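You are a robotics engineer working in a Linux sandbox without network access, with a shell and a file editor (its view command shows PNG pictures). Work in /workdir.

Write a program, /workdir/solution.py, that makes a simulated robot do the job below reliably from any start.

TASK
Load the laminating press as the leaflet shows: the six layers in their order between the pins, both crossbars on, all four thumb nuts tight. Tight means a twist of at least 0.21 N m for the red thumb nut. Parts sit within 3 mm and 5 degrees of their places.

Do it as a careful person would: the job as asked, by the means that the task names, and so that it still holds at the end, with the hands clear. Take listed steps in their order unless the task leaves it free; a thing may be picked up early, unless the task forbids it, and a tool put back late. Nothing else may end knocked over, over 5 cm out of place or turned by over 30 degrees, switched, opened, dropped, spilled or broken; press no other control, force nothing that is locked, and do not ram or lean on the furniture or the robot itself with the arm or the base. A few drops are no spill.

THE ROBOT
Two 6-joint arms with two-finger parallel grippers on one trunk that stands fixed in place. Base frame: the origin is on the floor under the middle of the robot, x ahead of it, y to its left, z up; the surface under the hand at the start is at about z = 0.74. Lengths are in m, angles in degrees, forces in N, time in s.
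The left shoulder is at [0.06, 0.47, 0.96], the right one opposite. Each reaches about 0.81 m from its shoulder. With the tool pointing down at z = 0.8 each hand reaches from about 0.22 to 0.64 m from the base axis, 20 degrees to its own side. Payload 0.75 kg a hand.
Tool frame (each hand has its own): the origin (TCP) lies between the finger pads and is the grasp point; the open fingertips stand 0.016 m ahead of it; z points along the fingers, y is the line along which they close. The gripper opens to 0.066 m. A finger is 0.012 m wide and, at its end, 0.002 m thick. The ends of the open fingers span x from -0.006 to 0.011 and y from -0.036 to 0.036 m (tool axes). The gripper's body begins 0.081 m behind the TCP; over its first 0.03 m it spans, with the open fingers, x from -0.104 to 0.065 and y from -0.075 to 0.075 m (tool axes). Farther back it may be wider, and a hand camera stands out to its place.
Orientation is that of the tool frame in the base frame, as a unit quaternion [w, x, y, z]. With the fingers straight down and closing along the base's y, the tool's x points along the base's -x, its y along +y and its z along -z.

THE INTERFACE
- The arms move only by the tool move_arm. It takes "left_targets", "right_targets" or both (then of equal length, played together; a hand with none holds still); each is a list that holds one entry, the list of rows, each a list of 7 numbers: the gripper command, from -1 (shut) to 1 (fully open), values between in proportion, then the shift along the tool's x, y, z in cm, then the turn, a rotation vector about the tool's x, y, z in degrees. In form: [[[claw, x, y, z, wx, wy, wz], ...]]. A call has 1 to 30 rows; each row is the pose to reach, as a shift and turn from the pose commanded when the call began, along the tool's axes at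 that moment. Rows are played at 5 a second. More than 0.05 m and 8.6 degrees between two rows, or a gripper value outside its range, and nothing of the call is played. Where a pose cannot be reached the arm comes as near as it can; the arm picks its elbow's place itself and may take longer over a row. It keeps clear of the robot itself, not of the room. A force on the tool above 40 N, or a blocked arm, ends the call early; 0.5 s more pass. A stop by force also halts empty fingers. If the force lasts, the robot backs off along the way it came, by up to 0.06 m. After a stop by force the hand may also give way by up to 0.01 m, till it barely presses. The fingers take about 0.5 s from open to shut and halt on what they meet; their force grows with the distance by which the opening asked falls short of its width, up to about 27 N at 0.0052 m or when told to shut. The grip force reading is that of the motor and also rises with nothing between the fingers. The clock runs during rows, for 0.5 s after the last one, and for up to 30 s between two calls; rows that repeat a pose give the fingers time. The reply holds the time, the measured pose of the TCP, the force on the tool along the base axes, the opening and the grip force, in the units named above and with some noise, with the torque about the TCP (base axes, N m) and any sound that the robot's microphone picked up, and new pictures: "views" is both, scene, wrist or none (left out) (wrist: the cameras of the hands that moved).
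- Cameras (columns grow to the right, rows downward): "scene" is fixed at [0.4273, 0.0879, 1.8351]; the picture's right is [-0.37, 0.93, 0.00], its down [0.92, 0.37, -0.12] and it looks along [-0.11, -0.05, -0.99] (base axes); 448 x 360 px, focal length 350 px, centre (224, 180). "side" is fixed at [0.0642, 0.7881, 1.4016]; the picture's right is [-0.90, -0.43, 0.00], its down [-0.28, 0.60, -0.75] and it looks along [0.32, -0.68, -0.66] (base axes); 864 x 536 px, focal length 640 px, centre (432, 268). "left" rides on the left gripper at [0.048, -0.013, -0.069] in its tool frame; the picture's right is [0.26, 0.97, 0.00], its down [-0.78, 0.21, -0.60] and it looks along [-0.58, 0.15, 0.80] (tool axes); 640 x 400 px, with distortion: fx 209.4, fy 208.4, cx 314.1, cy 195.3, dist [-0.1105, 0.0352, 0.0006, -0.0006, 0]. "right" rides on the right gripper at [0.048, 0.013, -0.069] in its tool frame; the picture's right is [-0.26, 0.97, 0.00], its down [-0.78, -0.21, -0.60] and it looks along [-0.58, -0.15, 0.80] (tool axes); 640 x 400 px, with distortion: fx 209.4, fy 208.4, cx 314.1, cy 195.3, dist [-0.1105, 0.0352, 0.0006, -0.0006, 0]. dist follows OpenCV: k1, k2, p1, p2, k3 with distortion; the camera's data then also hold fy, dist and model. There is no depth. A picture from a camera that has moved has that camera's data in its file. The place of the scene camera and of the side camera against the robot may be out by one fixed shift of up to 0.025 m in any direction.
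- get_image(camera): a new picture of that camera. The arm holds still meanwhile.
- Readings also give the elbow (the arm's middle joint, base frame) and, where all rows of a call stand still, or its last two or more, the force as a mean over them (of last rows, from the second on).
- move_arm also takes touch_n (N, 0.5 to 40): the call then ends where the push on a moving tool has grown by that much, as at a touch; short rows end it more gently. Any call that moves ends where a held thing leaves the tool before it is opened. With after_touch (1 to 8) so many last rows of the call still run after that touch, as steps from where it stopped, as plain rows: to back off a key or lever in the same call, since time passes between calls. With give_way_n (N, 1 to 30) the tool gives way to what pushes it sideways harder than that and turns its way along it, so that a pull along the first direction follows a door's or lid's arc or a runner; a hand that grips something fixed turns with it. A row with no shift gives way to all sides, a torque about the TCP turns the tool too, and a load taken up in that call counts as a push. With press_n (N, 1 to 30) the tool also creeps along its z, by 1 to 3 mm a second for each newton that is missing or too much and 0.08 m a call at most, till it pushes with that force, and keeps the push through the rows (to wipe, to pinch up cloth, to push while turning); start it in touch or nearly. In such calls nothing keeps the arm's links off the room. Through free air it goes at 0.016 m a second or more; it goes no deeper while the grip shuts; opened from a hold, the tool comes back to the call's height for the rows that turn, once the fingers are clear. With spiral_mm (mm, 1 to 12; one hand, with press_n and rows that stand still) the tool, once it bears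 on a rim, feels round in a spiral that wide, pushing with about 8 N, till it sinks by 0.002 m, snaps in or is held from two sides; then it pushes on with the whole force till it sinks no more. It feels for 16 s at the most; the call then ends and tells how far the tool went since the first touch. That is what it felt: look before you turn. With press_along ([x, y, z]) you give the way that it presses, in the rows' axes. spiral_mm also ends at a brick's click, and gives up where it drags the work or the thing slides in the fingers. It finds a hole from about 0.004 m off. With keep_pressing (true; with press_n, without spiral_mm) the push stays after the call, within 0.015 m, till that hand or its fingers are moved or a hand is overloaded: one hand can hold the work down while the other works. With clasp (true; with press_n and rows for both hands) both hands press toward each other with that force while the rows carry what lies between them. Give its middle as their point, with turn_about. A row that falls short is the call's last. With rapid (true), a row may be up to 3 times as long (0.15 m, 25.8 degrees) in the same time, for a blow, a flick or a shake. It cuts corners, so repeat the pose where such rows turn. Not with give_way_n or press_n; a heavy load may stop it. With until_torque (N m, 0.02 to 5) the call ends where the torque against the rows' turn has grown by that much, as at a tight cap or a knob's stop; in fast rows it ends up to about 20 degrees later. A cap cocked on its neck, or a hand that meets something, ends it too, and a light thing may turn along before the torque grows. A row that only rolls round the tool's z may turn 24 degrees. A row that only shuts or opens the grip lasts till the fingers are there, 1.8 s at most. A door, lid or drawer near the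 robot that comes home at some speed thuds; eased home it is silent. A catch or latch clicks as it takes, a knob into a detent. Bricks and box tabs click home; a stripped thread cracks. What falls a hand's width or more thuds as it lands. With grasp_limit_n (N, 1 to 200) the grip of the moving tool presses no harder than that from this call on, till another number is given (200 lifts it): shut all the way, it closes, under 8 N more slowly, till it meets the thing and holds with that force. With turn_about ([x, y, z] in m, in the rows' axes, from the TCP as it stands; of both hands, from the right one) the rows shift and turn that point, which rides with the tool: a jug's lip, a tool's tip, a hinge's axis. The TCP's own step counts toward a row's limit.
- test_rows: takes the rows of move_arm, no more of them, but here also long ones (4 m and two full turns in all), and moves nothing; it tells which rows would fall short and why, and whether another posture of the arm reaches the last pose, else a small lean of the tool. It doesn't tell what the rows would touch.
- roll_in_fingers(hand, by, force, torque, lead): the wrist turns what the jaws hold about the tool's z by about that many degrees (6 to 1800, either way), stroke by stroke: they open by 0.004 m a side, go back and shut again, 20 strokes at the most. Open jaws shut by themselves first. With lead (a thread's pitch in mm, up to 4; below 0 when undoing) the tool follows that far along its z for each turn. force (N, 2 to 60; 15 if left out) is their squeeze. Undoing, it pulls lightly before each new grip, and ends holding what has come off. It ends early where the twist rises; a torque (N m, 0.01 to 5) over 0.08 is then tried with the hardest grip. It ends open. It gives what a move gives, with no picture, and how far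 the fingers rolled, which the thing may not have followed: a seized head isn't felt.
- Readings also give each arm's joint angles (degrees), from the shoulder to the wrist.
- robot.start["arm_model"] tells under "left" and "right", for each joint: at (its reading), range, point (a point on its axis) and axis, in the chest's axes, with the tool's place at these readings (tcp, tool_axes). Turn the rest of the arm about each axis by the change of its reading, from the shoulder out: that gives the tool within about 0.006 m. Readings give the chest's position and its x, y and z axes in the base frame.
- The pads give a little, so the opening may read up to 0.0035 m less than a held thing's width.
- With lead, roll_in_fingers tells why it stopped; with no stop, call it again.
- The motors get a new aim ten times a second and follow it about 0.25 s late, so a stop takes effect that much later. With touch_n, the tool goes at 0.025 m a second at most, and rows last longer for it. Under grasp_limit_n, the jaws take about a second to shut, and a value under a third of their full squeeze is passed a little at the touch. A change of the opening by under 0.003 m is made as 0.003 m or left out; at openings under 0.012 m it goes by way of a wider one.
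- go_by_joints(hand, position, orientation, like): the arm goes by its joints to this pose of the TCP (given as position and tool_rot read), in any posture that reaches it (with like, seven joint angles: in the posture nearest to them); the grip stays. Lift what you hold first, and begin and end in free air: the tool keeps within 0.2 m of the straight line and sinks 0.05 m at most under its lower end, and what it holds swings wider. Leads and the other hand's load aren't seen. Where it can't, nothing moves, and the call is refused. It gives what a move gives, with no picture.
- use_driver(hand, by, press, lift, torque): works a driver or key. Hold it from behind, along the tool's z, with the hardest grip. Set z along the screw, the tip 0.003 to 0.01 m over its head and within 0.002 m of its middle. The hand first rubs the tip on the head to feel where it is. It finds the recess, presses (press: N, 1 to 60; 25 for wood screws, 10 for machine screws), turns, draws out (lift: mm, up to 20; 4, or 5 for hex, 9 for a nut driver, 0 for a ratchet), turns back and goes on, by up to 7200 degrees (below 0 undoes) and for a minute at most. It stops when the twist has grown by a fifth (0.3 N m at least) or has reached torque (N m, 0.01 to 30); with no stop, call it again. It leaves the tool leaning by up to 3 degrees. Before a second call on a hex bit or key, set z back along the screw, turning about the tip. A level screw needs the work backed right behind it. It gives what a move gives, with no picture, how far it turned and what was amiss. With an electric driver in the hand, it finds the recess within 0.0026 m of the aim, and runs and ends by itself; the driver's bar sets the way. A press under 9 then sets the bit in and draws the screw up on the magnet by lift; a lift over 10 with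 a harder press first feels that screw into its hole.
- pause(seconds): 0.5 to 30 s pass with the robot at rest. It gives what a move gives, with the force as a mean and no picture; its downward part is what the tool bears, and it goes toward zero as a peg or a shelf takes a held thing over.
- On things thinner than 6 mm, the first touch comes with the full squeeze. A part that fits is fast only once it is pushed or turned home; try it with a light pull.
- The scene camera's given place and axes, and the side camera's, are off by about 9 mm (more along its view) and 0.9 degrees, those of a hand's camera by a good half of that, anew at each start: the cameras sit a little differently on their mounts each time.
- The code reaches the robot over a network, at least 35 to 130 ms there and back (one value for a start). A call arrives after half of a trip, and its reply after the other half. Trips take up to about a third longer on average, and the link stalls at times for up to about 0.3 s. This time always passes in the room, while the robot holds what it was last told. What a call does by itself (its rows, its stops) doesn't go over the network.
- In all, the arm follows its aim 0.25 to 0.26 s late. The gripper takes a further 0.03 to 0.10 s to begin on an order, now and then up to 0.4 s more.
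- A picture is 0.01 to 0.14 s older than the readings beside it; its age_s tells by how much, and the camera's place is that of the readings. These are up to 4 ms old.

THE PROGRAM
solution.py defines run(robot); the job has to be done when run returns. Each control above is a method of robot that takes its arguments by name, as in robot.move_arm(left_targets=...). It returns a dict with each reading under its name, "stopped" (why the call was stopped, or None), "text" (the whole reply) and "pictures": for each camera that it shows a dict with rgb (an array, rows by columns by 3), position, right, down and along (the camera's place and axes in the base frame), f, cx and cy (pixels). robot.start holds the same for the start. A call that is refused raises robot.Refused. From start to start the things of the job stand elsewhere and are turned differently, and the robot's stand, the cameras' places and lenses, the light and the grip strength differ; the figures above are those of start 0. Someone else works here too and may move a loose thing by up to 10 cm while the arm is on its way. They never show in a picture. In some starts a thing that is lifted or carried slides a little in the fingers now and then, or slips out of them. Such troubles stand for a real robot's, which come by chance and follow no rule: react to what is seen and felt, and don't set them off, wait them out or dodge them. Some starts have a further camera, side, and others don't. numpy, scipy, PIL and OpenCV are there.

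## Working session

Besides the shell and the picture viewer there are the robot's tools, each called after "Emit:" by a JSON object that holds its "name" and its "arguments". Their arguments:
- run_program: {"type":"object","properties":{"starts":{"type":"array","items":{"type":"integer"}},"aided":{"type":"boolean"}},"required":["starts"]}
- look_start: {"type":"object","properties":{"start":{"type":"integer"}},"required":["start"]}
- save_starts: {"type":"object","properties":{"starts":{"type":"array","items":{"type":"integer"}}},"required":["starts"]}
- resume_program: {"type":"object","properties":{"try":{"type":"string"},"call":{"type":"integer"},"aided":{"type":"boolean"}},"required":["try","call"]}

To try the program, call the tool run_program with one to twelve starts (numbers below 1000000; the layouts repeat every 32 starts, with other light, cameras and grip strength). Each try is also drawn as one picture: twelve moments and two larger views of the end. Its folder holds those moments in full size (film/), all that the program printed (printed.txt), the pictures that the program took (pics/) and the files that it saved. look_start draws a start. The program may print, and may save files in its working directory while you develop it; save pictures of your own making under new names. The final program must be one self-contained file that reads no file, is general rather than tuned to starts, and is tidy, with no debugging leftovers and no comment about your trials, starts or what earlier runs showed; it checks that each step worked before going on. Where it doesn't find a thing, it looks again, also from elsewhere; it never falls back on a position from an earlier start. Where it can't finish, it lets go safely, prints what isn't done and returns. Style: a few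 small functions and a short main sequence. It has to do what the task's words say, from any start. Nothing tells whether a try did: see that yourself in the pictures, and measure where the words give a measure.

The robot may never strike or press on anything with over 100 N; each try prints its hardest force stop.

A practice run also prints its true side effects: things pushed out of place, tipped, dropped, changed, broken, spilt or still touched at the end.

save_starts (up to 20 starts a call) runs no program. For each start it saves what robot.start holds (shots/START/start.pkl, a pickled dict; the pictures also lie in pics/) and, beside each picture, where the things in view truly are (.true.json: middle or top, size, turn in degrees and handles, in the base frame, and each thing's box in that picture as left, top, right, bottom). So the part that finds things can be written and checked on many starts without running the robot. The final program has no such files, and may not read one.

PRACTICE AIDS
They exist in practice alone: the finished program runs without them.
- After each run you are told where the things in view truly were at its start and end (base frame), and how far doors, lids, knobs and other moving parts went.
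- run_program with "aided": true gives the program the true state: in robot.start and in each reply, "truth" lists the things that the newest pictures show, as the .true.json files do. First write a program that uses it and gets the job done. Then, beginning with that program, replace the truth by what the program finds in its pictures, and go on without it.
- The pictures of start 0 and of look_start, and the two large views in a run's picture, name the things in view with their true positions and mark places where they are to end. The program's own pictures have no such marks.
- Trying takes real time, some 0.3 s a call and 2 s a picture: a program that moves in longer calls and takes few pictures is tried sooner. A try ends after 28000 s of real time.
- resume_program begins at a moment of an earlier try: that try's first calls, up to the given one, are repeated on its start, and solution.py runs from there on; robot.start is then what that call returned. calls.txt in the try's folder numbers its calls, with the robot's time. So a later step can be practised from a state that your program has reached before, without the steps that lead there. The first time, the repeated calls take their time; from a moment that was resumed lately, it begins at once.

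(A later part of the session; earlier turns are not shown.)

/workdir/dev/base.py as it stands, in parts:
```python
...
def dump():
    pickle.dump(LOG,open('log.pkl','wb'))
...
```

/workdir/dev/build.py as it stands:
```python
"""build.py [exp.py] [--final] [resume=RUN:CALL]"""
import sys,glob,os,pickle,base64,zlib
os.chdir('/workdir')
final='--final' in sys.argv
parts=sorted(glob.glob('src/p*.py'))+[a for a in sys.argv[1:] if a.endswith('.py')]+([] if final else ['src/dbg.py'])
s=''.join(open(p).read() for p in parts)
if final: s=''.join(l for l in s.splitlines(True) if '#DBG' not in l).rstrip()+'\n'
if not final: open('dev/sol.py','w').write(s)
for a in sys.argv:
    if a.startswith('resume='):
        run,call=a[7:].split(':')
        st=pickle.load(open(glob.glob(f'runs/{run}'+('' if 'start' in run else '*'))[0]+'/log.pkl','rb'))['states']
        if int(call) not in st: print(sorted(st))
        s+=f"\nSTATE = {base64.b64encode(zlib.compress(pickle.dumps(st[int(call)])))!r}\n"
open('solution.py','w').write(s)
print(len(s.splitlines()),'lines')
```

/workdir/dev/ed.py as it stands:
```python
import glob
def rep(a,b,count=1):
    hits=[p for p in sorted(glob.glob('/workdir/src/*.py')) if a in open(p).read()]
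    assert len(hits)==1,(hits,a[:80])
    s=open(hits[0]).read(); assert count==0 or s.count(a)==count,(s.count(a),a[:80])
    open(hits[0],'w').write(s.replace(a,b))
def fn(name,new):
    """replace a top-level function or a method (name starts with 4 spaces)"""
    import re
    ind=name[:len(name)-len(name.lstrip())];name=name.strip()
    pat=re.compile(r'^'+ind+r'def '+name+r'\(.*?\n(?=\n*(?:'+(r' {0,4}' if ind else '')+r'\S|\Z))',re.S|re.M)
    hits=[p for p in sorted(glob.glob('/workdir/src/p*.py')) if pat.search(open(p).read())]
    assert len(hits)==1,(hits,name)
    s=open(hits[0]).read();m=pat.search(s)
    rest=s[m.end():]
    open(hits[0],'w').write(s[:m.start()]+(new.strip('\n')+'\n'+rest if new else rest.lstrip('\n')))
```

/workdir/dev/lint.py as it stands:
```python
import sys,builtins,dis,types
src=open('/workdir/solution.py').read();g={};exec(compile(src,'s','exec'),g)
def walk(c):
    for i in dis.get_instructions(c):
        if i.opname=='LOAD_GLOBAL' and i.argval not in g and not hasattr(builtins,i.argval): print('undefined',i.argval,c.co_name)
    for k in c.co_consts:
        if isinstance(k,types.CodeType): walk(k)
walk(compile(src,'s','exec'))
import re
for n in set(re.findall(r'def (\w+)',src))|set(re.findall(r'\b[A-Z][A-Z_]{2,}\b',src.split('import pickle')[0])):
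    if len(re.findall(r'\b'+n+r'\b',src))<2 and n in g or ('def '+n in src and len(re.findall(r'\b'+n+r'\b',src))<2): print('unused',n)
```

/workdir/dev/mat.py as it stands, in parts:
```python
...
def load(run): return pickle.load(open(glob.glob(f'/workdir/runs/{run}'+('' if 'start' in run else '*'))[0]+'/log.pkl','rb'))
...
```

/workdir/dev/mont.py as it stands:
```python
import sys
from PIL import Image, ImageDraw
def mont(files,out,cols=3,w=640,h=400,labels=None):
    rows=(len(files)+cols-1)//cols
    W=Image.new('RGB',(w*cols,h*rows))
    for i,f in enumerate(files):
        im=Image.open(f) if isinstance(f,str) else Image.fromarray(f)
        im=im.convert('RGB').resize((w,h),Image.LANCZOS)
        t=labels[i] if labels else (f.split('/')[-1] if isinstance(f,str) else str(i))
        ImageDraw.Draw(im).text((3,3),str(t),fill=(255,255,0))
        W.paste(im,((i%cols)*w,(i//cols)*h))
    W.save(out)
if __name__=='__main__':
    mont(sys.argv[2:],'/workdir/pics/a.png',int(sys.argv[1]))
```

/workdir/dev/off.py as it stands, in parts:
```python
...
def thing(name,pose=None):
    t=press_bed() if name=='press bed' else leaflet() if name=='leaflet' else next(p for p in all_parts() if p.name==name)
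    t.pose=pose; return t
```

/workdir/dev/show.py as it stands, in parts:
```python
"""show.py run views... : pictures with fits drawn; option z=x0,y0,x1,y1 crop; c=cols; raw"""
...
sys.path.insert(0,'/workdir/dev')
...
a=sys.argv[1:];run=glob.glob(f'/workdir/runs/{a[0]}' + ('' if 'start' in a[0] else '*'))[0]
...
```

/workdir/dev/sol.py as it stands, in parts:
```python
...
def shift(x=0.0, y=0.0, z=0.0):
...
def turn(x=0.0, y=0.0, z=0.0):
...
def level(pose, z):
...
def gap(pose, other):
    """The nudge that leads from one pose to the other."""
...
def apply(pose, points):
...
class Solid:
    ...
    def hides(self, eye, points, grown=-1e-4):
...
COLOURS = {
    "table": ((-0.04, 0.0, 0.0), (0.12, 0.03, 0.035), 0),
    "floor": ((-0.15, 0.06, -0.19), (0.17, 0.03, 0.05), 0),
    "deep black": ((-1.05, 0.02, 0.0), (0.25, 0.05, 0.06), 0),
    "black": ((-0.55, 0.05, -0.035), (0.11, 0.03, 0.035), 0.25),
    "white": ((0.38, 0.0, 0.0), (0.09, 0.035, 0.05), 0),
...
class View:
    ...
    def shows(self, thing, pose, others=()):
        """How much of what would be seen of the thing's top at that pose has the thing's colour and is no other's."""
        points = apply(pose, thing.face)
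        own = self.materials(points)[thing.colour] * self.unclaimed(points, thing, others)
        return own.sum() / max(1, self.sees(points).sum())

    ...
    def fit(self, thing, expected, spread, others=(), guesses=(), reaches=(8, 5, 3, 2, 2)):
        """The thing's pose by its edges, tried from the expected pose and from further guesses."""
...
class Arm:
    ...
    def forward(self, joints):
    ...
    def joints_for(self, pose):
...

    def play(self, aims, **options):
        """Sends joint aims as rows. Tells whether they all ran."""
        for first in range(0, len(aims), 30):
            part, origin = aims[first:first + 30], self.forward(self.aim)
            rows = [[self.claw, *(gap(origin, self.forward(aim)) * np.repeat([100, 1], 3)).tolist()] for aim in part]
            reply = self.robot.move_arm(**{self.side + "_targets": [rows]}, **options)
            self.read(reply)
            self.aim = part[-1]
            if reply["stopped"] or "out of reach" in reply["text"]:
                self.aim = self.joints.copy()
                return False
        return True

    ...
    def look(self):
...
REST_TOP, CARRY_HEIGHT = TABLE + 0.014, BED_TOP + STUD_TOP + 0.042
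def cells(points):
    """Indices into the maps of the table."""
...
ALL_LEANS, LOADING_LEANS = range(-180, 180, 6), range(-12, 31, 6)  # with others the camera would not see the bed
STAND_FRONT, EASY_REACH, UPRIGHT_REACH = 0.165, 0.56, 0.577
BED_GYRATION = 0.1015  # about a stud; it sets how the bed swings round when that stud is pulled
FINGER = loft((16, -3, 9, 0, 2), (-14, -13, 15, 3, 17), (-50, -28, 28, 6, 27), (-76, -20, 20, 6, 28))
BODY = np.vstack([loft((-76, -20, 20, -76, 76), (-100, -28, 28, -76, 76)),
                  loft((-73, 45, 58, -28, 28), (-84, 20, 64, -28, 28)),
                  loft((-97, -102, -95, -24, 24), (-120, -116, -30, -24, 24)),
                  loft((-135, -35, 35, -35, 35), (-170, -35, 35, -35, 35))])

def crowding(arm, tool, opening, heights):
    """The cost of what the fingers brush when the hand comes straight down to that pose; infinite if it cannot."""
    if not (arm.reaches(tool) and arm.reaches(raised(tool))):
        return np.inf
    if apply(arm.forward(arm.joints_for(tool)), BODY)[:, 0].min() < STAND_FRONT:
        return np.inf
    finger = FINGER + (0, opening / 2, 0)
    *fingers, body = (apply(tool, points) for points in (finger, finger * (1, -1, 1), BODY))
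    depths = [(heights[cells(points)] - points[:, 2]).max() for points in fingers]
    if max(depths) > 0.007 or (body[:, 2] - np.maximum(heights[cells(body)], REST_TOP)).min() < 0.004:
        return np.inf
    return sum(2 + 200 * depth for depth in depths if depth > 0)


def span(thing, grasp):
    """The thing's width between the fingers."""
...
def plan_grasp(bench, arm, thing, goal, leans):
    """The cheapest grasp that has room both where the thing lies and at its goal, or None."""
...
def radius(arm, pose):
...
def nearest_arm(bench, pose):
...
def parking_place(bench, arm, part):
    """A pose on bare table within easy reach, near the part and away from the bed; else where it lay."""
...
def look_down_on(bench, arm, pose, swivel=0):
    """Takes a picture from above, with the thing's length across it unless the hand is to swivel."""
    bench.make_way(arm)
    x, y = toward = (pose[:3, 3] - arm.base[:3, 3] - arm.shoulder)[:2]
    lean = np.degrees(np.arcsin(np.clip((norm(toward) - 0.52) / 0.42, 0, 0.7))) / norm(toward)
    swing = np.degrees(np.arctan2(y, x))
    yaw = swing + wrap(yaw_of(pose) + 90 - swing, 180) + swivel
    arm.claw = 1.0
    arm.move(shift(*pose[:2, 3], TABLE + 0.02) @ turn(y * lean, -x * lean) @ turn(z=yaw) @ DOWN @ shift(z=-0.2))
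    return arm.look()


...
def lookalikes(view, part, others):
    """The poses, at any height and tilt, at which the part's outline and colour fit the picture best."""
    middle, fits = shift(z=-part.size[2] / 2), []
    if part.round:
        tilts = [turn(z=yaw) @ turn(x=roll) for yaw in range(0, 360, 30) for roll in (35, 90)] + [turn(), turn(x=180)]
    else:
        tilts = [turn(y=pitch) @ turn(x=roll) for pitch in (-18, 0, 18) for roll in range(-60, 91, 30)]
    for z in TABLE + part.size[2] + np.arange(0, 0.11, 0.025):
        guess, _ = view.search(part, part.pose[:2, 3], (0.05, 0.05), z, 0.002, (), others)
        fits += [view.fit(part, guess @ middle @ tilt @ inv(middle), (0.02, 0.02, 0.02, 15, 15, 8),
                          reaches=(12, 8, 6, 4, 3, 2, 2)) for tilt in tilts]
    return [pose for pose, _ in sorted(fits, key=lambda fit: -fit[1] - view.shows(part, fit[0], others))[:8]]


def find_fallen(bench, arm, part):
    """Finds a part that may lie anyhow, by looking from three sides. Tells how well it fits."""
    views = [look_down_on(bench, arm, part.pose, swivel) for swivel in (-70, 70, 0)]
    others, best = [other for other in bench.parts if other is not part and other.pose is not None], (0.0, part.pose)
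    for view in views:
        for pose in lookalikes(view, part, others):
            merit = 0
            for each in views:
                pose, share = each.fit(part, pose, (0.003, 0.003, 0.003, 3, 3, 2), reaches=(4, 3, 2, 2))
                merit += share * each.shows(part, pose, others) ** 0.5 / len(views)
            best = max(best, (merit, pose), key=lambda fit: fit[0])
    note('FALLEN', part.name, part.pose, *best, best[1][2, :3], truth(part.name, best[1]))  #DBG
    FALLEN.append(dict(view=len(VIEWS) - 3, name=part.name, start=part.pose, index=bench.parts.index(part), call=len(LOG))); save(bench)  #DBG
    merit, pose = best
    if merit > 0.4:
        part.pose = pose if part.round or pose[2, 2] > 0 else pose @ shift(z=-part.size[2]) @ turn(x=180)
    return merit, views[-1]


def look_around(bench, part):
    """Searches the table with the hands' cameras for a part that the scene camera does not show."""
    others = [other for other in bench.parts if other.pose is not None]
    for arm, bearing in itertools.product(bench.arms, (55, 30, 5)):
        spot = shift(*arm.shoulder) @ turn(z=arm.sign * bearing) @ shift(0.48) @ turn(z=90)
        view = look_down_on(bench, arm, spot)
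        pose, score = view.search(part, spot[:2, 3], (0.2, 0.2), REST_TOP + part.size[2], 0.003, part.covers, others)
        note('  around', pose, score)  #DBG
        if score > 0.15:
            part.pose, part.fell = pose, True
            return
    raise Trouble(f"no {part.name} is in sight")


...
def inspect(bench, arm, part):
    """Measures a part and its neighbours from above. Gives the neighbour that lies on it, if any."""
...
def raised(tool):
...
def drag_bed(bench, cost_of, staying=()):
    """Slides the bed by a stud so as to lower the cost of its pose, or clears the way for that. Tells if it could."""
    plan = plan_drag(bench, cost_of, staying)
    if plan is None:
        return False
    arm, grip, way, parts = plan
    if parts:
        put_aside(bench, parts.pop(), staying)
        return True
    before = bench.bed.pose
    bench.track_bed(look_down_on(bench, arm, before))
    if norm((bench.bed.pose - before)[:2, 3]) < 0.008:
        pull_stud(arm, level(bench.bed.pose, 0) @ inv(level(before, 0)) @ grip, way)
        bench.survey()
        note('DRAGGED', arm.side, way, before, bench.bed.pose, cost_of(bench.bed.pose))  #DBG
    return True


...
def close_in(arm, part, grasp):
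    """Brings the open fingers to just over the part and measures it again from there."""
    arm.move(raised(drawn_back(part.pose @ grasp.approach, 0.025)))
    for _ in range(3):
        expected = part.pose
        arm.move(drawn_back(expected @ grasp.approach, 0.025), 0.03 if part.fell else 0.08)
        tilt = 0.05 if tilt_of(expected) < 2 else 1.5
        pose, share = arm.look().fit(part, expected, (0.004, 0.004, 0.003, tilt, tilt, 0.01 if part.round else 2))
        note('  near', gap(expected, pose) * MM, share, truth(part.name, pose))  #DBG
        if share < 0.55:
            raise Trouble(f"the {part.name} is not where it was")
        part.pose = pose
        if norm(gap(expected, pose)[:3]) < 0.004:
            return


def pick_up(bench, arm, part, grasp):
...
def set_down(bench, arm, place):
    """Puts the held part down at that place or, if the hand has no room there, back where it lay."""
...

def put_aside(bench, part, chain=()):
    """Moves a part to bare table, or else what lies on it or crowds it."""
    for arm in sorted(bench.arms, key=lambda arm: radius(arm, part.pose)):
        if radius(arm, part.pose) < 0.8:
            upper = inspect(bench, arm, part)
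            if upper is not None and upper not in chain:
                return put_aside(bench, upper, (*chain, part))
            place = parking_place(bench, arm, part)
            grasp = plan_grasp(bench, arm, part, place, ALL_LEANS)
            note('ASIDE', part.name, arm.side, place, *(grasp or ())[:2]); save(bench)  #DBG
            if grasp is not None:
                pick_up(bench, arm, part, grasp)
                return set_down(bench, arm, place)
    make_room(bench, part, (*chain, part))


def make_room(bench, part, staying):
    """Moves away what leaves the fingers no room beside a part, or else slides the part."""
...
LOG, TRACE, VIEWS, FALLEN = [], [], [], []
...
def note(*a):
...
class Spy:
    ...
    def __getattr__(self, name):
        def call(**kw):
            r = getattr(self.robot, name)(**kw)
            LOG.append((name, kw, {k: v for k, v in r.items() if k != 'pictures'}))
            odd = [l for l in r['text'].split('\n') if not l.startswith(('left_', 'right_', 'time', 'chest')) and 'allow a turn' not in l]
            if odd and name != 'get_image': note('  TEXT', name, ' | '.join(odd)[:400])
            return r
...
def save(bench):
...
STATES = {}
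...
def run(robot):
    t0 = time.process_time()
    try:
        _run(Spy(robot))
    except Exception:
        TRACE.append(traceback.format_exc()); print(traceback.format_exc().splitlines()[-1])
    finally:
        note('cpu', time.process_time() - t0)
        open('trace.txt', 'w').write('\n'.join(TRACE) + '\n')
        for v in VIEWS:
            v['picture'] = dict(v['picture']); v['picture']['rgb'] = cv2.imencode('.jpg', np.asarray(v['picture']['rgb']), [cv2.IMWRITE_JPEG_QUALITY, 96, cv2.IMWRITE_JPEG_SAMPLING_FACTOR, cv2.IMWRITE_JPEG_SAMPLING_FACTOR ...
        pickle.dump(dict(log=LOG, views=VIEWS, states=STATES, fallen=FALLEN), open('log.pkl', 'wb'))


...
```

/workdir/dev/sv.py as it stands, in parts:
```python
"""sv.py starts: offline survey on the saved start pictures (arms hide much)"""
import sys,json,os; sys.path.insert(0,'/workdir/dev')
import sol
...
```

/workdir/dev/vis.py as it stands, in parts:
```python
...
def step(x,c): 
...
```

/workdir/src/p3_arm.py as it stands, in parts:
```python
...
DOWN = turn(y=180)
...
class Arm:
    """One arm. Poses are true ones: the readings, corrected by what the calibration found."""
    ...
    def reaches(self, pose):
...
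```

View /workdir/pics/a.png

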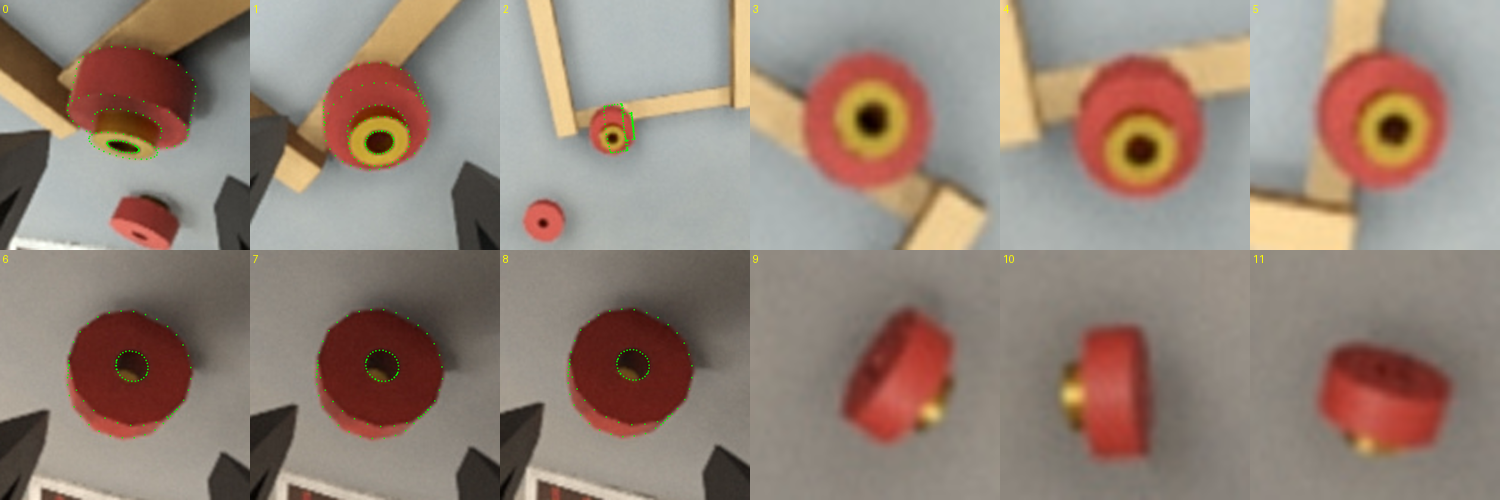

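```bash
cd /workdir && sed -n '/DROPPED green/,$p' runs/028_start113/trace.txt | head -24 | cut -c1-230; echo; grep -n DROPPED runs/028_start122/trace.txt | cut -c1-100;  grep -E "FALLEN|ASIDE|PLAN|near|TROUBLE|TEXT|SLIDE|DROPPED|DRAG| at " runs/028_start122/trace.txt | sed -n '/DROPPED cork/,$p' | tail -n 60| head -32 | cut -c1-220
```

```text
138 v33: DROPPED green backing strip <0.3374 0.0113 0.9007 y-110.1 t0.9> [-6.11 -2.08 130.19]
139 v33: TROUBLE the right arm was stopped on its way
143 v34: scene bed <0.3377 0.0178 0.7694 y69.2 t0.0> 0.0957 0.888
143 v34: scene green backing strip <0.3390 -0.0290 0.7560 y66.0 t0.0> 0.845
143 v34: scene white laminate strip <0.2520 0.2980 0.7560 y87.0 t0.0> 0.141
151 v37: FALLEN green backing strip <0.3390 -0.0290 0.7560 y66.0 t0.0> 0.942 <0.3336 -0.0431 0.8039 y67.4 t17.2> [-0.23 -0.19 0.96] [([0.336, -0.049, 0.804], -114.0, 17)]
151 v37: PLAN green backing strip right 0.505 0.559 7.23 <-0.0138 -0.0007 -0.0003 y180.0 t24.0> None
155 v38:   near [0.65 0.85 0.48 0.37 0.26 -0.0687] 0.983 [([0.336, -0.049, 0.804], -114.0, 17)]
156 v38:   at [-0.36 0.34 -0.65 0.18 -0.26 -0.0874]
158 v38: TROUBLE the fingers missed the green backing strip
165 v39: scene bed <0.3357 0.0185 0.7696 y68.5 t0.0> 0.336 0.956
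165 v39: scene green backing strip <0.7830 -0.0620 0.7560 y9.0 t0.0> 0
165 v39: scene white laminate strip <0.2520 0.2980 0.7560 y87.0 t0.0> 0.141
173 v42: FALLEN green backing strip <0.3330 -0.0421 0.8040 y67.2 t17.2> 0.438 <0.3783 0.0073 0.7638 y64.0 t86.0> [0.0075 1.00 0.07] [([0.343, -0.048, 0.8], -118.0, 86)]
173 v42: TROUBLE the green backing strip is not where it was
177 v43: scene bed <0.3357 0.0185 0.7696 y68.5 t0.0> 0.339 0.953
177 v43: scene green backing strip <0.3810 -0.5990 0.7560 y156.0 t0.0> 0
177 v43: scene white laminate strip <0.2520 0.2980 0.7560 y87.0 t0.0> 0.14
180 v44:   around <0.2803 0.2378 0.7560 y45.0 t0.0> 0
182 v45:   around <0.3637 0.3550 0.7560 y78.0 t0.0> 0
184 v46:   around <0.7202 0.2412 0.7560 y3.0 t0.0> 0
189 v47:   around <0.2353 -0.2638 0.7560 y132.0 t0.0> 0
191 v48:   around <0.6667 -0.3930 0.7560 y123.0 t0.0> 0
193 v49:   around <0.6812 -0.2402 0.7560 y33.0 t0.0> 0

36:54 v17: DROPPED cork pad <0.3863 0.0220 0.9010 y174.7 t0.3> [30.19 37.25 130.48]
102:193 v51: DROPPED thumb nut <0.4313 0.2727 0.9008 y161.9 t0.3> [104.45 280.90 130.25]
119 v35: ASIDE cork pad left <0.4440 0.5000 0.7450 y0.0 t0.0>
130 v38: FALLEN cork pad <0.4034 0.1036 0.7451 y6.4 t1.7> 0.879 <0.4089 0.1116 0.7313 y6.1 t6.9> [0.0098 0.12 0.99] [([0.395, 0.099, 0.742], 5.0, 180)]
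130 v38: ASIDE cork pad right <0.5320 -0.3400 0.7450 y90.0 t0.0>
136 v39: ASIDE crossbar left <0.5960 0.4560 0.7580 y90.0 t0.0> 0 <-0.0030 0.0000 0.0060 y-0.0 t0.0>
140 v40:   near [0.0721 -0.19 0.22 0.0001 0.0018 -0.0063] 0.985 [([0.527, 0.14, 0.749], -91.0, 0)]
141 v40:   at [-0.16 0.38 -0.27 0.0726 -0.0615 -0.0049]
159 v43: FALLEN cork pad <0.4040 0.1037 0.7442 y6.2 t0.3> 0.927 <0.4033 0.1033 0.7451 y6.4 t1.3> [0.0091 -0.0208 1.00] [([0.395, 0.099, 0.742], 5.0, 180)]
159 v43: PLAN cork pad left 0.499 0.571 None
166 v46: FALLEN cork pad <0.4033 0.1033 0.7451 y6.4 t1.3> 0.926 <0.4029 0.1036 0.7451 y6.4 t1.2> [0.0089 -0.0198 1.00] [([0.395, 0.099, 0.742], 5.0, 180)]
166 v46: ASIDE cork pad left <0.4440 0.5020 0.7450 y0.0 t0.0>
177 v49: FALLEN cork pad <0.4029 0.1036 0.7451 y6.4 t1.2> 0.886 <0.4096 0.1125 0.7303 y6.1 t7.8> [0.0097 0.14 0.99] [([0.395, 0.099, 0.742], 5.0, 180)]
177 v49: ASIDE cork pad right <0.5320 -0.3400 0.7450 y90.0 t0.0>
183 v50: ASIDE thumb nut left <0.4060 0.3360 0.7580 y0.0 t0.0> 0 <0.0026 -0.0015 0.0060 y150.0 t0.0>
187 v51:   near [1.42 1.66 2.70 0.0002 -0.0007 -0.] 0.942 [([0.434, 0.161, 0.749], -83.0, 0)]
188 v51:   at [-0.30 -0.14 0.0396 0.0141 0.12 -0.19]
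192 v51:   TEXT move_arm heard: thud
193 v51: DROPPED thumb nut <0.4313 0.2727 0.9008 y161.9 t0.3> [104.45 280.90 130.25]
194 v51: TROUBLE the left arm was stopped on its way
206 v55: FALLEN cork pad <0.4020 0.1000 0.7590 y6.0 t0.0> 0.934 <0.4033 0.1033 0.7452 y6.4 t1.3> [0.0055 -0.0212 1.00] [([0.395, 0.099, 0.742], 5.0, 180)]
206 v55: PLAN cork pad left 0.499 0.571 None
213 v58: FALLEN cork pad <0.4033 0.1033 0.7452 y6.4 t1.3> 0.924 <0.4032 0.1035 0.7451 y6.4 t1.3> [0.013 -0.0193 1.00] [([0.395, 0.099, 0.742], 5.0, 180)]
213 v58: ASIDE cork pad left <0.3960 0.5100 0.7450 y150.0 t0.0>
224 v61: FALLEN cork pad <0.4032 0.1035 0.7451 y6.4 t1.3> 0.882 <0.4093 0.1117 0.7312 y6.1 t7.0> [0.0099 0.12 0.99] [([0.395, 0.099, 0.742], 5.0, 180)]
224 v61: ASIDE cork pad right <0.5320 -0.3400 0.7450 y90.0 t0.0>
224 v61: TROUBLE the cork pad cannot be gripped
236 v65: FALLEN cork pad <0.4020 0.1000 0.7590 y6.0 t0.0> 0.933 <0.4038 0.1033 0.7449 y6.3 t1.3> [0.0028 -0.0225 1.00] [([0.395, 0.099, 0.742], 5.0, 180)]
236 v65: PLAN cork pad left 0.499 0.571 None
243 v68: FALLEN cork pad <0.4038 0.1033 0.7449 y6.3 t1.3> 0.932 <0.4034 0.1036 0.7449 y6.4 t1.5> [0.0063 -0.0256 1.00] [([0.395, 0.099, 0.742], 5.0, 180)]
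243 v68: ASIDE cork pad left <0.3960 0.5100 0.7450 y150.0 t0.0>
254 v71: FALLEN cork pad <0.4034 0.1036 0.7449 y6.4 t1.5> 0.867 <0.3975 0.1138 0.7238 y6.1 t13.6> [0.01 0.23 0.97] [([0.395, 0.099, 0.742], 5.0, 180)]
254 v71: ASIDE cork pad right <0.5320 -0.3400 0.7450 y90.0 t0.0>
254 v71: TROUBLE the cork pad cannot be gripped
```

```bash
cd /workdir && python3 dev/show.py 028_start113 37 38 40 41 42 39 c=3 && python3 -c "
import cv2;a=cv2.imread('pics/a.png');b=cv2.imread('runs/028_start122/film.png')[600:,70:570];a[-313:,1000:1500]=cv2.resize(b,(500,400))[40:353];cv2.imwrite('pics/a.png',a)"
```

```text
(no output)
```

View /workdir/pics/a.png

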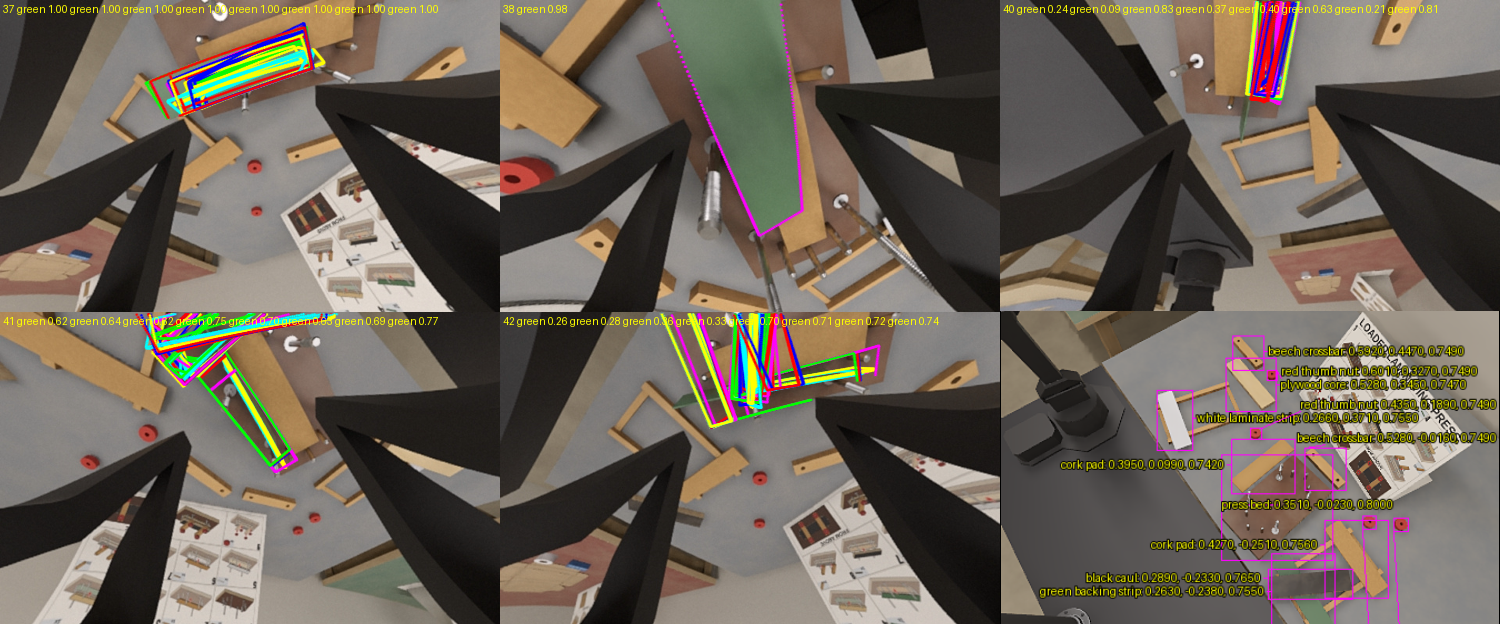

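```bash
cd /workdir && cp -r src dev/src_028b && cat > dev/t.py <<'E'
import sys; sys.path.insert(0,'/workdir/dev')
from ed import *
# the collar of an upturned nut
rep('''        points = apply(pose, thing.face)
        own = self.materials''','''        face, eye = thing.face, apply(inv(pose), self.pose[:3, 3])
        for solid in thing.solids[1:]:
            face = face[~solid.hides(eye, face)]
        points = apply(pose, face)
        own = self.materials''')
# ask the robot about its stand
rep('''    def play(self, aims, **options):
        """Sends joint aims as rows. Tells whether they all ran."""
        for first in range(0, len(aims), 30):
            part, origin = aims[first:first + 30], self.forward(self.aim)
            rows = [[self.claw, *(gap(origin, self.forward(aim)) * np.repeat([100, 1], 3)).tolist()] for aim in part]
            reply = self.robot.move_arm(**{self.side + "_targets": [rows]}, **options)
''','''    def targets(self, aims):
        steps = [gap(self.forward(self.aim), self.forward(aim)) * np.repeat([100, 1], 3) for aim in aims]
        return {self.side + "_targets": [[[self.claw, *step.tolist()] for step in steps]]}

    def clears_stand(self, pose):
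        """Asks the robot whether it would let the hand come that near to its stand, and a little nearer."""
        aims = np.linspace(self.aim, self.joints_for(shift(-0.006) @ pose), 9)[1:]
        return "body" not in self.robot.test_rows(**self.targets(aims))["text"]

    def play(self, aims, **options):
        """Sends joint aims as rows. Tells whether they all ran."""
        for first in range(0, len(aims), 30):
            part = aims[first:first + 30]
            reply = self.robot.move_arm(**self.targets(part), **options)
''')
rep('''    if apply(arm.forward(arm.joints_for(tool)), BODY)[:, 0].min() < STAND_FRONT:
        return np.inf
''','')
rep('''        return np.inf
    return sum(2 + 200''','''        return np.inf
    from_stand = apply(arm.forward(arm.joints_for(tool)), BODY)[:, 0].min() - STAND_FRONT
    if from_stand < 0 or from_stand < 0.025 and not arm.clears_stand(tool):
        return np.inf
    return sum(2 + 200''')
# fallen parts
rep('''    views = [look_down_on(bench, arm, part.pose, swivel) for swivel in (-70, 70, 0)]
''','''    views = [look_down_on(bench, arm, level(part.pose, 0) @ shift(y=aside), swivel)
             for aside, swivel in ((-0.07, -70), (0.07, 70), (0, 0))]
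''')
rep('''each.fit(part, pose, (0.003, 0.003, 0.003, 3, 3, 2), reaches=(4, 3, 2, 2))''','''each.fit(part, pose, (0.003, 0.003, 0.003, 3, 3, 2), [bench.bed], (), (6, 4, 3, 2, 2))''')
rep('''np.clip((norm(toward) - 0.52) / 0.42, 0, 0.7))) / norm(toward)''','''min(0.7, (norm(toward) - np.clip(norm(toward), 0.25, 0.52)) / 0.42))) / norm(toward)''')
rep('''z, 0.002, (), others)''','''z, 0.002, set(COLOURS) - {part.colour}, others)''')
rep('''    for arm, bearing in itertools.product(bench.arms, (55, 30, 5)):
        spot = shift(*arm.shoulder) @ turn(z=arm.sign * bearing) @ shift(0.48) @ turn(z=90)
''','''    for arm, (out, bearing) in itertools.product(bench.arms, ((0.33, 10), (0.33, 45), (0.5, 55), (0.5, 30), (0.5, 5))):
        spot = shift(*arm.shoulder) @ turn(z=arm.sign * bearing) @ shift(out) @ turn(z=90)
''')
rep('''        pose, share = arm.look().fit(part, expected, (0.004, 0.004, 0.003, tilt, tilt, 0.01 if part.round else 2))
''','''        view, spread = arm.look(), np.array([0.004, 0.004, 0.003, tilt, tilt, 0.01 if part.round else 2])
        pose, share = view.fit(part, expected, spread)
        if share < 0.7 and part.fell:
            guesses = [shift(z=z) @ expected for z in (-0.006, 0.006, 0.012)]
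            pose, share = view.fit(part, expected, 3 * spread, (), guesses, (12, 8, 5, 3, 2, 2))
''')
fn('put_aside','''
def put_aside(bench, part, chain=()):
    """Moves a part to bare table, or else what lies on it or crowds it."""
    upper = inspect(bench, nearest_arm(bench, part.pose), part)
    if upper is not None and upper not in chain:
        return put_aside(bench, upper, (*chain, part))
    for arm in sorted(bench.arms, key=lambda arm: radius(arm, part.pose)):
        place = parking_place(bench, arm, part)
        grasp = plan_grasp(bench, arm, part, place, ALL_LEANS) if radius(arm, part.pose) < 0.8 else None
        note('ASIDE', part.name, arm.side, place, *(grasp or ())[:2]); save(bench)  #DBG
        if grasp is not None:
            pick_up(bench, arm, part, grasp)
            return set_down(bench, arm, place)
    make_room(bench, part, (*chain, part))
''')
rep('''        pickle.dump(dict(log=LOG, views=VIEWS, states=STATES, fallen=FALLEN), open('log.pkl', 'wb'))
''','''        for v in VIEWS: v['fits'] = v['fits'] if len(v['fits']) < 30 else v['fits'][-24:]
        pickle.dump(dict(log=LOG, views=VIEWS, states=STATES, fallen=FALLEN), open('log.pkl', 'wb'))
''')
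rep("if odd and name != 'get_image':","if odd and name != 'get_image' and 'every row' not in odd[0]:")
E
python3 dev/t.py; python3 dev/build.py; python3 dev/lint.py; cat dev/e20.py; python3 -c "
import pickle
for s in (111,113,86,115): print(s,sorted(pickle.load(open(f'runs/028_start{s}/log.pkl','rb'))['states']))"
```

```text
1638 lines
undefined STATE restore
unused __getattr__
unused restore
def run(robot):
    bench = restore(robot)
    name, seats = list(steps(bench.parts))[1]
    attempt(bench, load_part, name, seats)
111 [43, 67, 95, 151, 168, 185, 202, 219, 236, 253, 270]
113 [44, 67, 90, 92, 107, 109, 125, 151, 173]
86 [42, 66, 91, 129, 131, 148, 172, 196, 201, 229, 257, 259, 285, 291, 315, 340, 347, 371, 377, 400, 402, 428, 430, 454, 461, 481, 488, 508, 528, 548, 555, 575, 595]
115 [43, 69, 107, 109, 125, 149, 154, 178, 203, 205, 229, 253, 259, 283, 308, 311, 339, 345, 369, 375, 407, 414, 437, 444, 467, 492, 498, 522, 529, 549, 556, 576, 583, 603, 610, 630, 637, 657, 664, 684, 691]
```

```bash
cd /workdir && cat > dev/t.py <<'E'
import sys; sys.path.insert(0,'/workdir/dev')
from ed import *
import shutil; shutil.copy('dev/src_028b/p3_arm.py','src/p3_arm.py')
fn('crowding','''
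def crowding(arm, tool, opening, heights):
    """The cost of what the fingers brush when the hand comes straight down to that pose; infinite if it cannot."""
    if not (arm.reaches(tool) and arm.reaches(raised(tool))):
        return np.inf
    finger = FINGER + (0, opening / 2, 0)
    hand = finger, finger * (1, -1, 1), BODY
    if (apply(arm.forward(arm.joints_for(tool)), np.vstack(hand)) < STAND_EDGE).all(1).any():
        return np.inf
    *fingers, body = (apply(tool, points) for points in hand)
    depths = [(heights[cells(points)] - points[:, 2]).max() for points in fingers]
    if max(depths) > 0.007 or (body[:, 2] - np.maximum(heights[cells(body)], REST_TOP)).min() < 0.004:
        return np.inf
    return sum(2 + 200 * depth for depth in depths if depth > 0)
''')
rep('''STAND_FRONT, EASY_REACH, UPRIGHT_REACH = 0.165, 0.56, 0.577
''','''EASY_REACH, UPRIGHT_REACH = 0.56, 0.577
STAND_EDGE = 0.185, np.inf, 0.835  # the robot keeps its hands out of what lies behind and below this
''')
E
python3 dev/t.py; cat > dev/e22.py <<'E'


def run(robot):
    out, rng = [], np.random.default_rng(1)
    while len(out) < 400:
        arm = Arm(robot, rng.choice(["left", "right"]))
        p = shift(rng.uniform(.19, .27), -arm.sign * rng.uniform(0, .6), rng.uniform(.752, .78)) @ turn(z=rng.uniform(0, 360)) @ turn(rng.uniform(-15, 15), rng.uniform(-40, 40)) @ DOWN
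        if not arm.reaches(p): continue
        aims = list(np.linspace(arm.aim, arm.joints_for(raised(p)), 9)[1:]) + [arm.joints_for(p)]
        r = robot.robot.test_rows(**{arm.side + '_targets': [[[1, *(gap(arm.pose, arm.forward(a)) * np.repeat([100, 1], 3)).tolist()] for a in aims]]})
        out.append((arm.side, p, r['text']))
    pickle.dump(out, open('probe.pkl', 'wb'))
E
python3 dev/build.py dev/e22.py
```

```text
1643 lines
```

Emit:
{"name": "resume_program", "arguments": {"try": "033_start111", "call": 1, "aided": true}}

```text
start 111: the program ran to its end; ended at 0 s after 0 calls; force stops 0; side effects: none; picture: runs/034_start111/film.png
truly, at the start (base frame, m): press bed middle [0.377, 0.037, 0.8], turned -80.0 degrees; cork pad middle [0.423, 0.311, 0.756], turned -104.0 degrees; green backing strip middle [0.261, -0.265, 0.763], turned -81.0 degrees; plywood core middle [0.234, 0.091, 0.747], turned -92.0 degrees; white laminate strip middle [0.268, 0.35, 0.755], turned -104.0 degrees; cork pad middle [0.424, -0.238, 0.756], turned -81.0 degrees; black caul middle [0.322, -0.347, 0.761], turned -70.0 degrees; beech crossbar middle [0.545, 0.131, 0.749], turned -90.0 degrees; beech crossbar middle [0.519, -0.04, 0.749], turned -90.0 degrees; red thumb nut middle [0.53, 0.381, 0.749], turned 80.0 degrees; red thumb nut middle [0.525, 0.274, 0.749], turned -110.0 degrees; red thumb nut middle [0.528, -0.192, 0.749], turned -18.0 degrees; red thumb nut middle [0.625, -0.172, 0.749], turned -170.0 degrees; batten rest middle [0.346, 0.331, 0.747], turned -104.0 degrees; batten rest middle [0.345, -0.251, 0.747], turned -81.0 degrees; leaflet middle [0.733, 0.111, 0.873], turned -72.0 degrees
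truly, at the end (base frame, m): press bed middle [0.377, 0.037, 0.8], turned -80.0 degrees; cork pad middle [0.423, 0.311, 0.756], turned -104.0 degrees; green backing strip middle [0.261, -0.265, 0.763], turned -81.0 degrees; plywood core middle [0.234, 0.091, 0.747], turned -92.0 degrees; white laminate strip middle [0.268, 0.35, 0.755], turned -104.0 degrees; cork pad middle [0.424, -0.238, 0.756], turned -81.0 degrees; black caul middle [0.322, -0.347, 0.761], turned -70.0 degrees; beech crossbar middle [0.545, 0.131, 0.749], turned -90.0 degrees; beech crossbar middle [0.519, -0.04, 0.749], turned -90.0 degrees; red thumb nut middle [0.53, 0.381, 0.749], turned 80.0 degrees; red thumb nut middle [0.525, 0.274, 0.749], turned -110.0 degrees; red thumb nut middle [0.528, -0.192, 0.749], turned -18.0 degrees; red thumb nut middle [0.625, -0.172, 0.749], turned -170.0 degrees; batten rest middle [0.346, 0.331, 0.747], turned -104.0 degrees; batten rest middle [0.345, -0.251, 0.747], turned -81.0 degrees; leaflet middle [0.733, 0.111, 0.873], turned -72.0 degrees
KeyError: np.str_('left')
```

```bash
cd /workdir && cat > dev/t.py <<'E'
import sys,glob; sys.path.insert(0,'/workdir/dev')
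from sol import *
D=pickle.load(open(sorted(glob.glob('runs/*/probe.pkl'))[-1],'rb'))
f=FINGER+(0,.033,0);H=np.vstack([f,f*(1,-1,1),BODY])
bad=np.array(['every row' not in t for _,_,t in D]);print(bad.sum(),sum('body' in t for _,_,t in D))
for x in (.17,.175,.18,.185,.19):
    print(x,[(z,int((bad&~m).sum()),int((m&~bad).sum())) for z in (.82,.825,.83,.835,.84) for m in [np.array([(apply(p,H)<(x,9,z)).all(1).any() for _,p,_ in D])]])
for (s,p,t),b in zip(D,bad):
    if b and not (apply(p,H)<STAND_EDGE).all(1).any(): print(s,p[:3,3],p[:3,2],p[:3,0],t[27:130])
E
python3 dev/t.py
```

```text
Traceback (most recent call last):
  File "/workdir/dev/t.py", line 3, in <module>
    D=pickle.load(open(sorted(glob.glob('runs/*/probe.pkl'))[-1],'rb'))
                       ~~~~~~~~~~~~~~~~~~~~~~~~~~~~~~~~~~~~~^^^^
IndexError: list index out of range
```

Emit:
{"name": "run_program", "arguments": {"starts": [111], "aided": true}}

```text
start 111: the program ran to its end; ended at 40 s after 400 calls; force stops 0; side effects: none; picture: runs/035_start111/film.png
truly, at the start (base frame, m): press bed middle [0.377, 0.037, 0.8], turned -80.0 degrees; cork pad middle [0.423, 0.311, 0.756], turned -104.0 degrees; green backing strip middle [0.261, -0.265, 0.763], turned -81.0 degrees; plywood core middle [0.234, 0.091, 0.747], turned -92.0 degrees; white laminate strip middle [0.268, 0.35, 0.755], turned -104.0 degrees; cork pad middle [0.424, -0.238, 0.756], turned -81.0 degrees; black caul middle [0.322, -0.347, 0.761], turned -70.0 degrees; beech crossbar middle [0.545, 0.131, 0.749], turned -90.0 degrees; beech crossbar middle [0.519, -0.04, 0.749], turned -90.0 degrees; red thumb nut middle [0.53, 0.381, 0.749], turned 80.0 degrees; red thumb nut middle [0.525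, 0.274, 0.749], turned -110.0 degrees; red thumb nut middle [0.528, -0.192, 0.749], turned -18.0 degrees; red thumb nut middle [0.625, -0.172, 0.749], turned -170.0 degrees; batten rest middle [0.346, 0.331, 0.747], turned -104.0 degrees; batten rest middle [0.345, -0.251, 0.747], turned -81.0 degrees; leaflet middle [0.733, 0.111, 0.873], turned -72.0 degrees
truly, at the end (base frame, m): press bed middle [0.377, 0.037, 0.8], turned -80.0 degrees; cork pad middle [0.423, 0.311, 0.756], turned -104.0 degrees; green backing strip middle [0.261, -0.265, 0.763], turned -81.0 degrees; plywood core middle [0.234, 0.091, 0.747], turned -92.0 degrees; white laminate strip middle [0.268, 0.35, 0.755], turned -104.0 degrees; cork pad middle [0.424, -0.238, 0.756], turned -81.0 degrees; black caul middle [0.322, -0.347, 0.761], turned -70.0 degrees; beech crossbar middle [0.545, 0.131, 0.749], turned -90.0 degrees; beech crossbar middle [0.519, -0.04, 0.749], turned -90.0 degrees; red thumb nut middle [0.53, 0.381, 0.749], turned 80.0 degrees; red thumb nut middle [0.525, 0.274, 0.749], turned -110.0 degrees; red thumb nut middle [0.528, -0.192, 0.749], turned -18.0 degrees; red thumb nut middle [0.625, -0.172, 0.749], turned -170.0 degrees; batten rest middle [0.346, 0.331, 0.747], turned -104.0 degrees; batten rest middle [0.345, -0.251, 0.747], turned -81.0 degrees; leaflet middle [0.733, 0.111, 0.873], turned -72.0 degrees
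```

```bash
cd /workdir && python3 dev/t.py
```

```text
220 167
0.17 [(0.82, 46, 0), (0.825, 42, 0), (0.83, 36, 1), (0.835, 35, 4), (0.84, 31, 8)]
0.175 [(0.82, 31, 5), (0.825, 28, 6), (0.83, 25, 7), (0.835, 25, 11), (0.84, 21, 19)]
0.18 [(0.82, 26, 18), (0.825, 25, 20), (0.83, 23, 25), (0.835, 22, 34), (0.84, 19, 40)]
0.185 [(0.82, 22, 34), (0.825, 20, 36), (0.83, 19, 41), (0.835, 19, 46), (0.84, 17, 48)]
0.19 [(0.82, 17, 51), (0.825, 16, 54), (0.83, 16, 58), (0.835, 16, 61), (0.84, 15, 62)]
left [0.2507 0.2159 0.77  ] [ 0.0461  0.0419 -0.9981] [ 0.7331 -0.6801  0.0053]  row 7, 8, 9 (row 7: joint 6 at its end (1 is at the shoulder); short by 0.004 m and 45.0 degrees; anot
left [0.2432 0.0964 0.7644] [-0.1789 -0.0027 -0.9839] [ 0.9136 -0.3717 -0.1651]  row 8, 9 (row 8: joint 6 at its end (1 is at the shoulder); short by 0.003 m and 40.0 degrees; another
right [ 0.2441 -0.1223  0.7619] [-0.4941 -0.1004 -0.8636] [ 0.8299  0.2417 -0.5029] : row 8, 9 (row 8: joint 6 at its end (1 is at the shoulder); short by 0.002 m and 42.0 degrees; anothe
right [ 0.2469 -0.1301  0.761 ] [-0.2127 -0.0039 -0.9771] [ 0.9436  0.2588 -0.2064] : row 8, 9 (row 8: joint 6 at its end (1 is at the shoulder); short by 0.003 m and 44.0 degrees; anothe
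right [ 0.238  -0.318   0.7645] [-0.2575 -0.3248 -0.9101] [ 0.8234  0.419  -0.3826] : row 7, 8, 9 (row 7: joint 6 at its end (1 is at the shoulder); short by 0.006 m and 54.0 degrees; ano
left [0.2194 0.151  0.7551] [-0.393  -0.0034 -0.9195] [ 0.847  -0.3907 -0.3605]  row 8, 9 (row 8: joint 6 at its end (1 is at the shoulder); short by 0.003 m and 31.0 degrees; another
right [ 0.213  -0.0251  0.755 ] [-0.3071  0.0918 -0.9472] [ 0.9467  0.1316 -0.2942] : row 8, 9 (row 8: joint 6 at its end (1 is at the shoulder); short by 0.004 m and 60.0 degrees; anothe
right [ 0.2236 -0.3977  0.7538] [-0.3916 -0.2292 -0.8911] [ 0.9175 -0.024  -0.397 ] : row 8, 9 (row 8: joint 6 at its end (1 is at the shoulder); short by 0.005 m and 35.0 degrees; anothe
left [0.2583 0.3646 0.7793] [-0.4903  0.3784 -0.7851] [ 0.7552 -0.2652 -0.5995]  row 8, 9 (row 8: joint 6 at its end (1 is at the shoulder); short by 0.002 m and 16.0 degrees; another
left [0.2662 0.0253 0.7698] [-0.1176  0.4921 -0.8626] [0.1169 0.8694 0.4801]  row 6, 7, 8, 9 (row 6: the arm would meet the other arm; short by 0.009 m and 5.0 degrees; another pos
left [0.2547 0.1156 0.7639] [ 0.125  -0.1438 -0.9817] [ 0.7804 -0.5967  0.1868]  row 7, 8, 9 (row 7: joint 6 at its end (1 is at the shoulder); short by 0.003 m and 52.0 degrees; anot
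right [ 0.2663 -0.3303  0.7563] [ 0.1514 -0.1655 -0.9745] [0.89   0.4517 0.0616] : row 8, 9 (row 8: joint 6 at its end (1 is at the shoulder); short by 0.004 m and 29.0 degrees; anothe
left [0.2546 0.194  0.7784] [-0.1939  0.1565 -0.9685] [ 0.9688 -0.1246 -0.2141]  row 8, 9 (row 8: joint 6 at its end (1 is at the shoulder); short by 0.004 m and 51.0 degrees; another
right [ 0.227  -0.2187  0.7595] [-0.089  -0.2055 -0.9746] [ 0.9922  0.0671 -0.1048] : row 8, 9 (row 8: joint 6 at its end (1 is at the shoulder); short by 0.006 m and 62.0 degrees; anothe
left [0.2647 0.5144 0.7526] [-0.4829 -0.0955 -0.8705] [ 0.8751 -0.0177 -0.4835]  row 8, 9 (row 8: joint 6 at its end (1 is at the shoulder); short by 0.004 m and 20.0 degrees; another
right [ 0.2653 -0.0375  0.7573] [-0.6053 -0.1797 -0.7754] [ 0.6903  0.3665 -0.6238] : row 8, 9 (row 8: joint 6 at its end (1 is at the shoulder); short by 0.003 m and 40.0 degrees; anothe
left [0.246  0.191  0.7685] [-0.3859  0.4633 -0.7977] [ 0.741  -0.3594 -0.5672]  row 7, 8, 9 (row 7: joint 6 at its end (1 is at the shoulder); short by 0.003 m and 60.0 degrees; anot
right [ 0.2266 -0.5668  0.7603] [-0.1051  0.0973 -0.9897] [ 0.9485 -0.2891 -0.1292] : row 8, 9 (row 8: joint 6 at its end (1 is at the shoulder); short by 0.005 m and 21.0 degrees; no cle
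left [0.2475 0.0884 0.7567] [-0.3996  0.2093 -0.8925] [ 0.8484 -0.2844 -0.4465]  row 8, 9 (row 8: joint 6 at its end (1 is at the shoulder); short by 0.004 m and 45.0 degrees; another
```

```bash
cd /workdir && sed -i 's/STAND_EDGE = 0.185, np.inf, 0.835/STAND_EDGE = 0.182, np.inf, 0.83/' src/p5_plans.py && python3 dev/build.py && python3 dev/lint.py
```

```text
1631 lines
undefined STATE restore
unused __getattr__
unused restore
```

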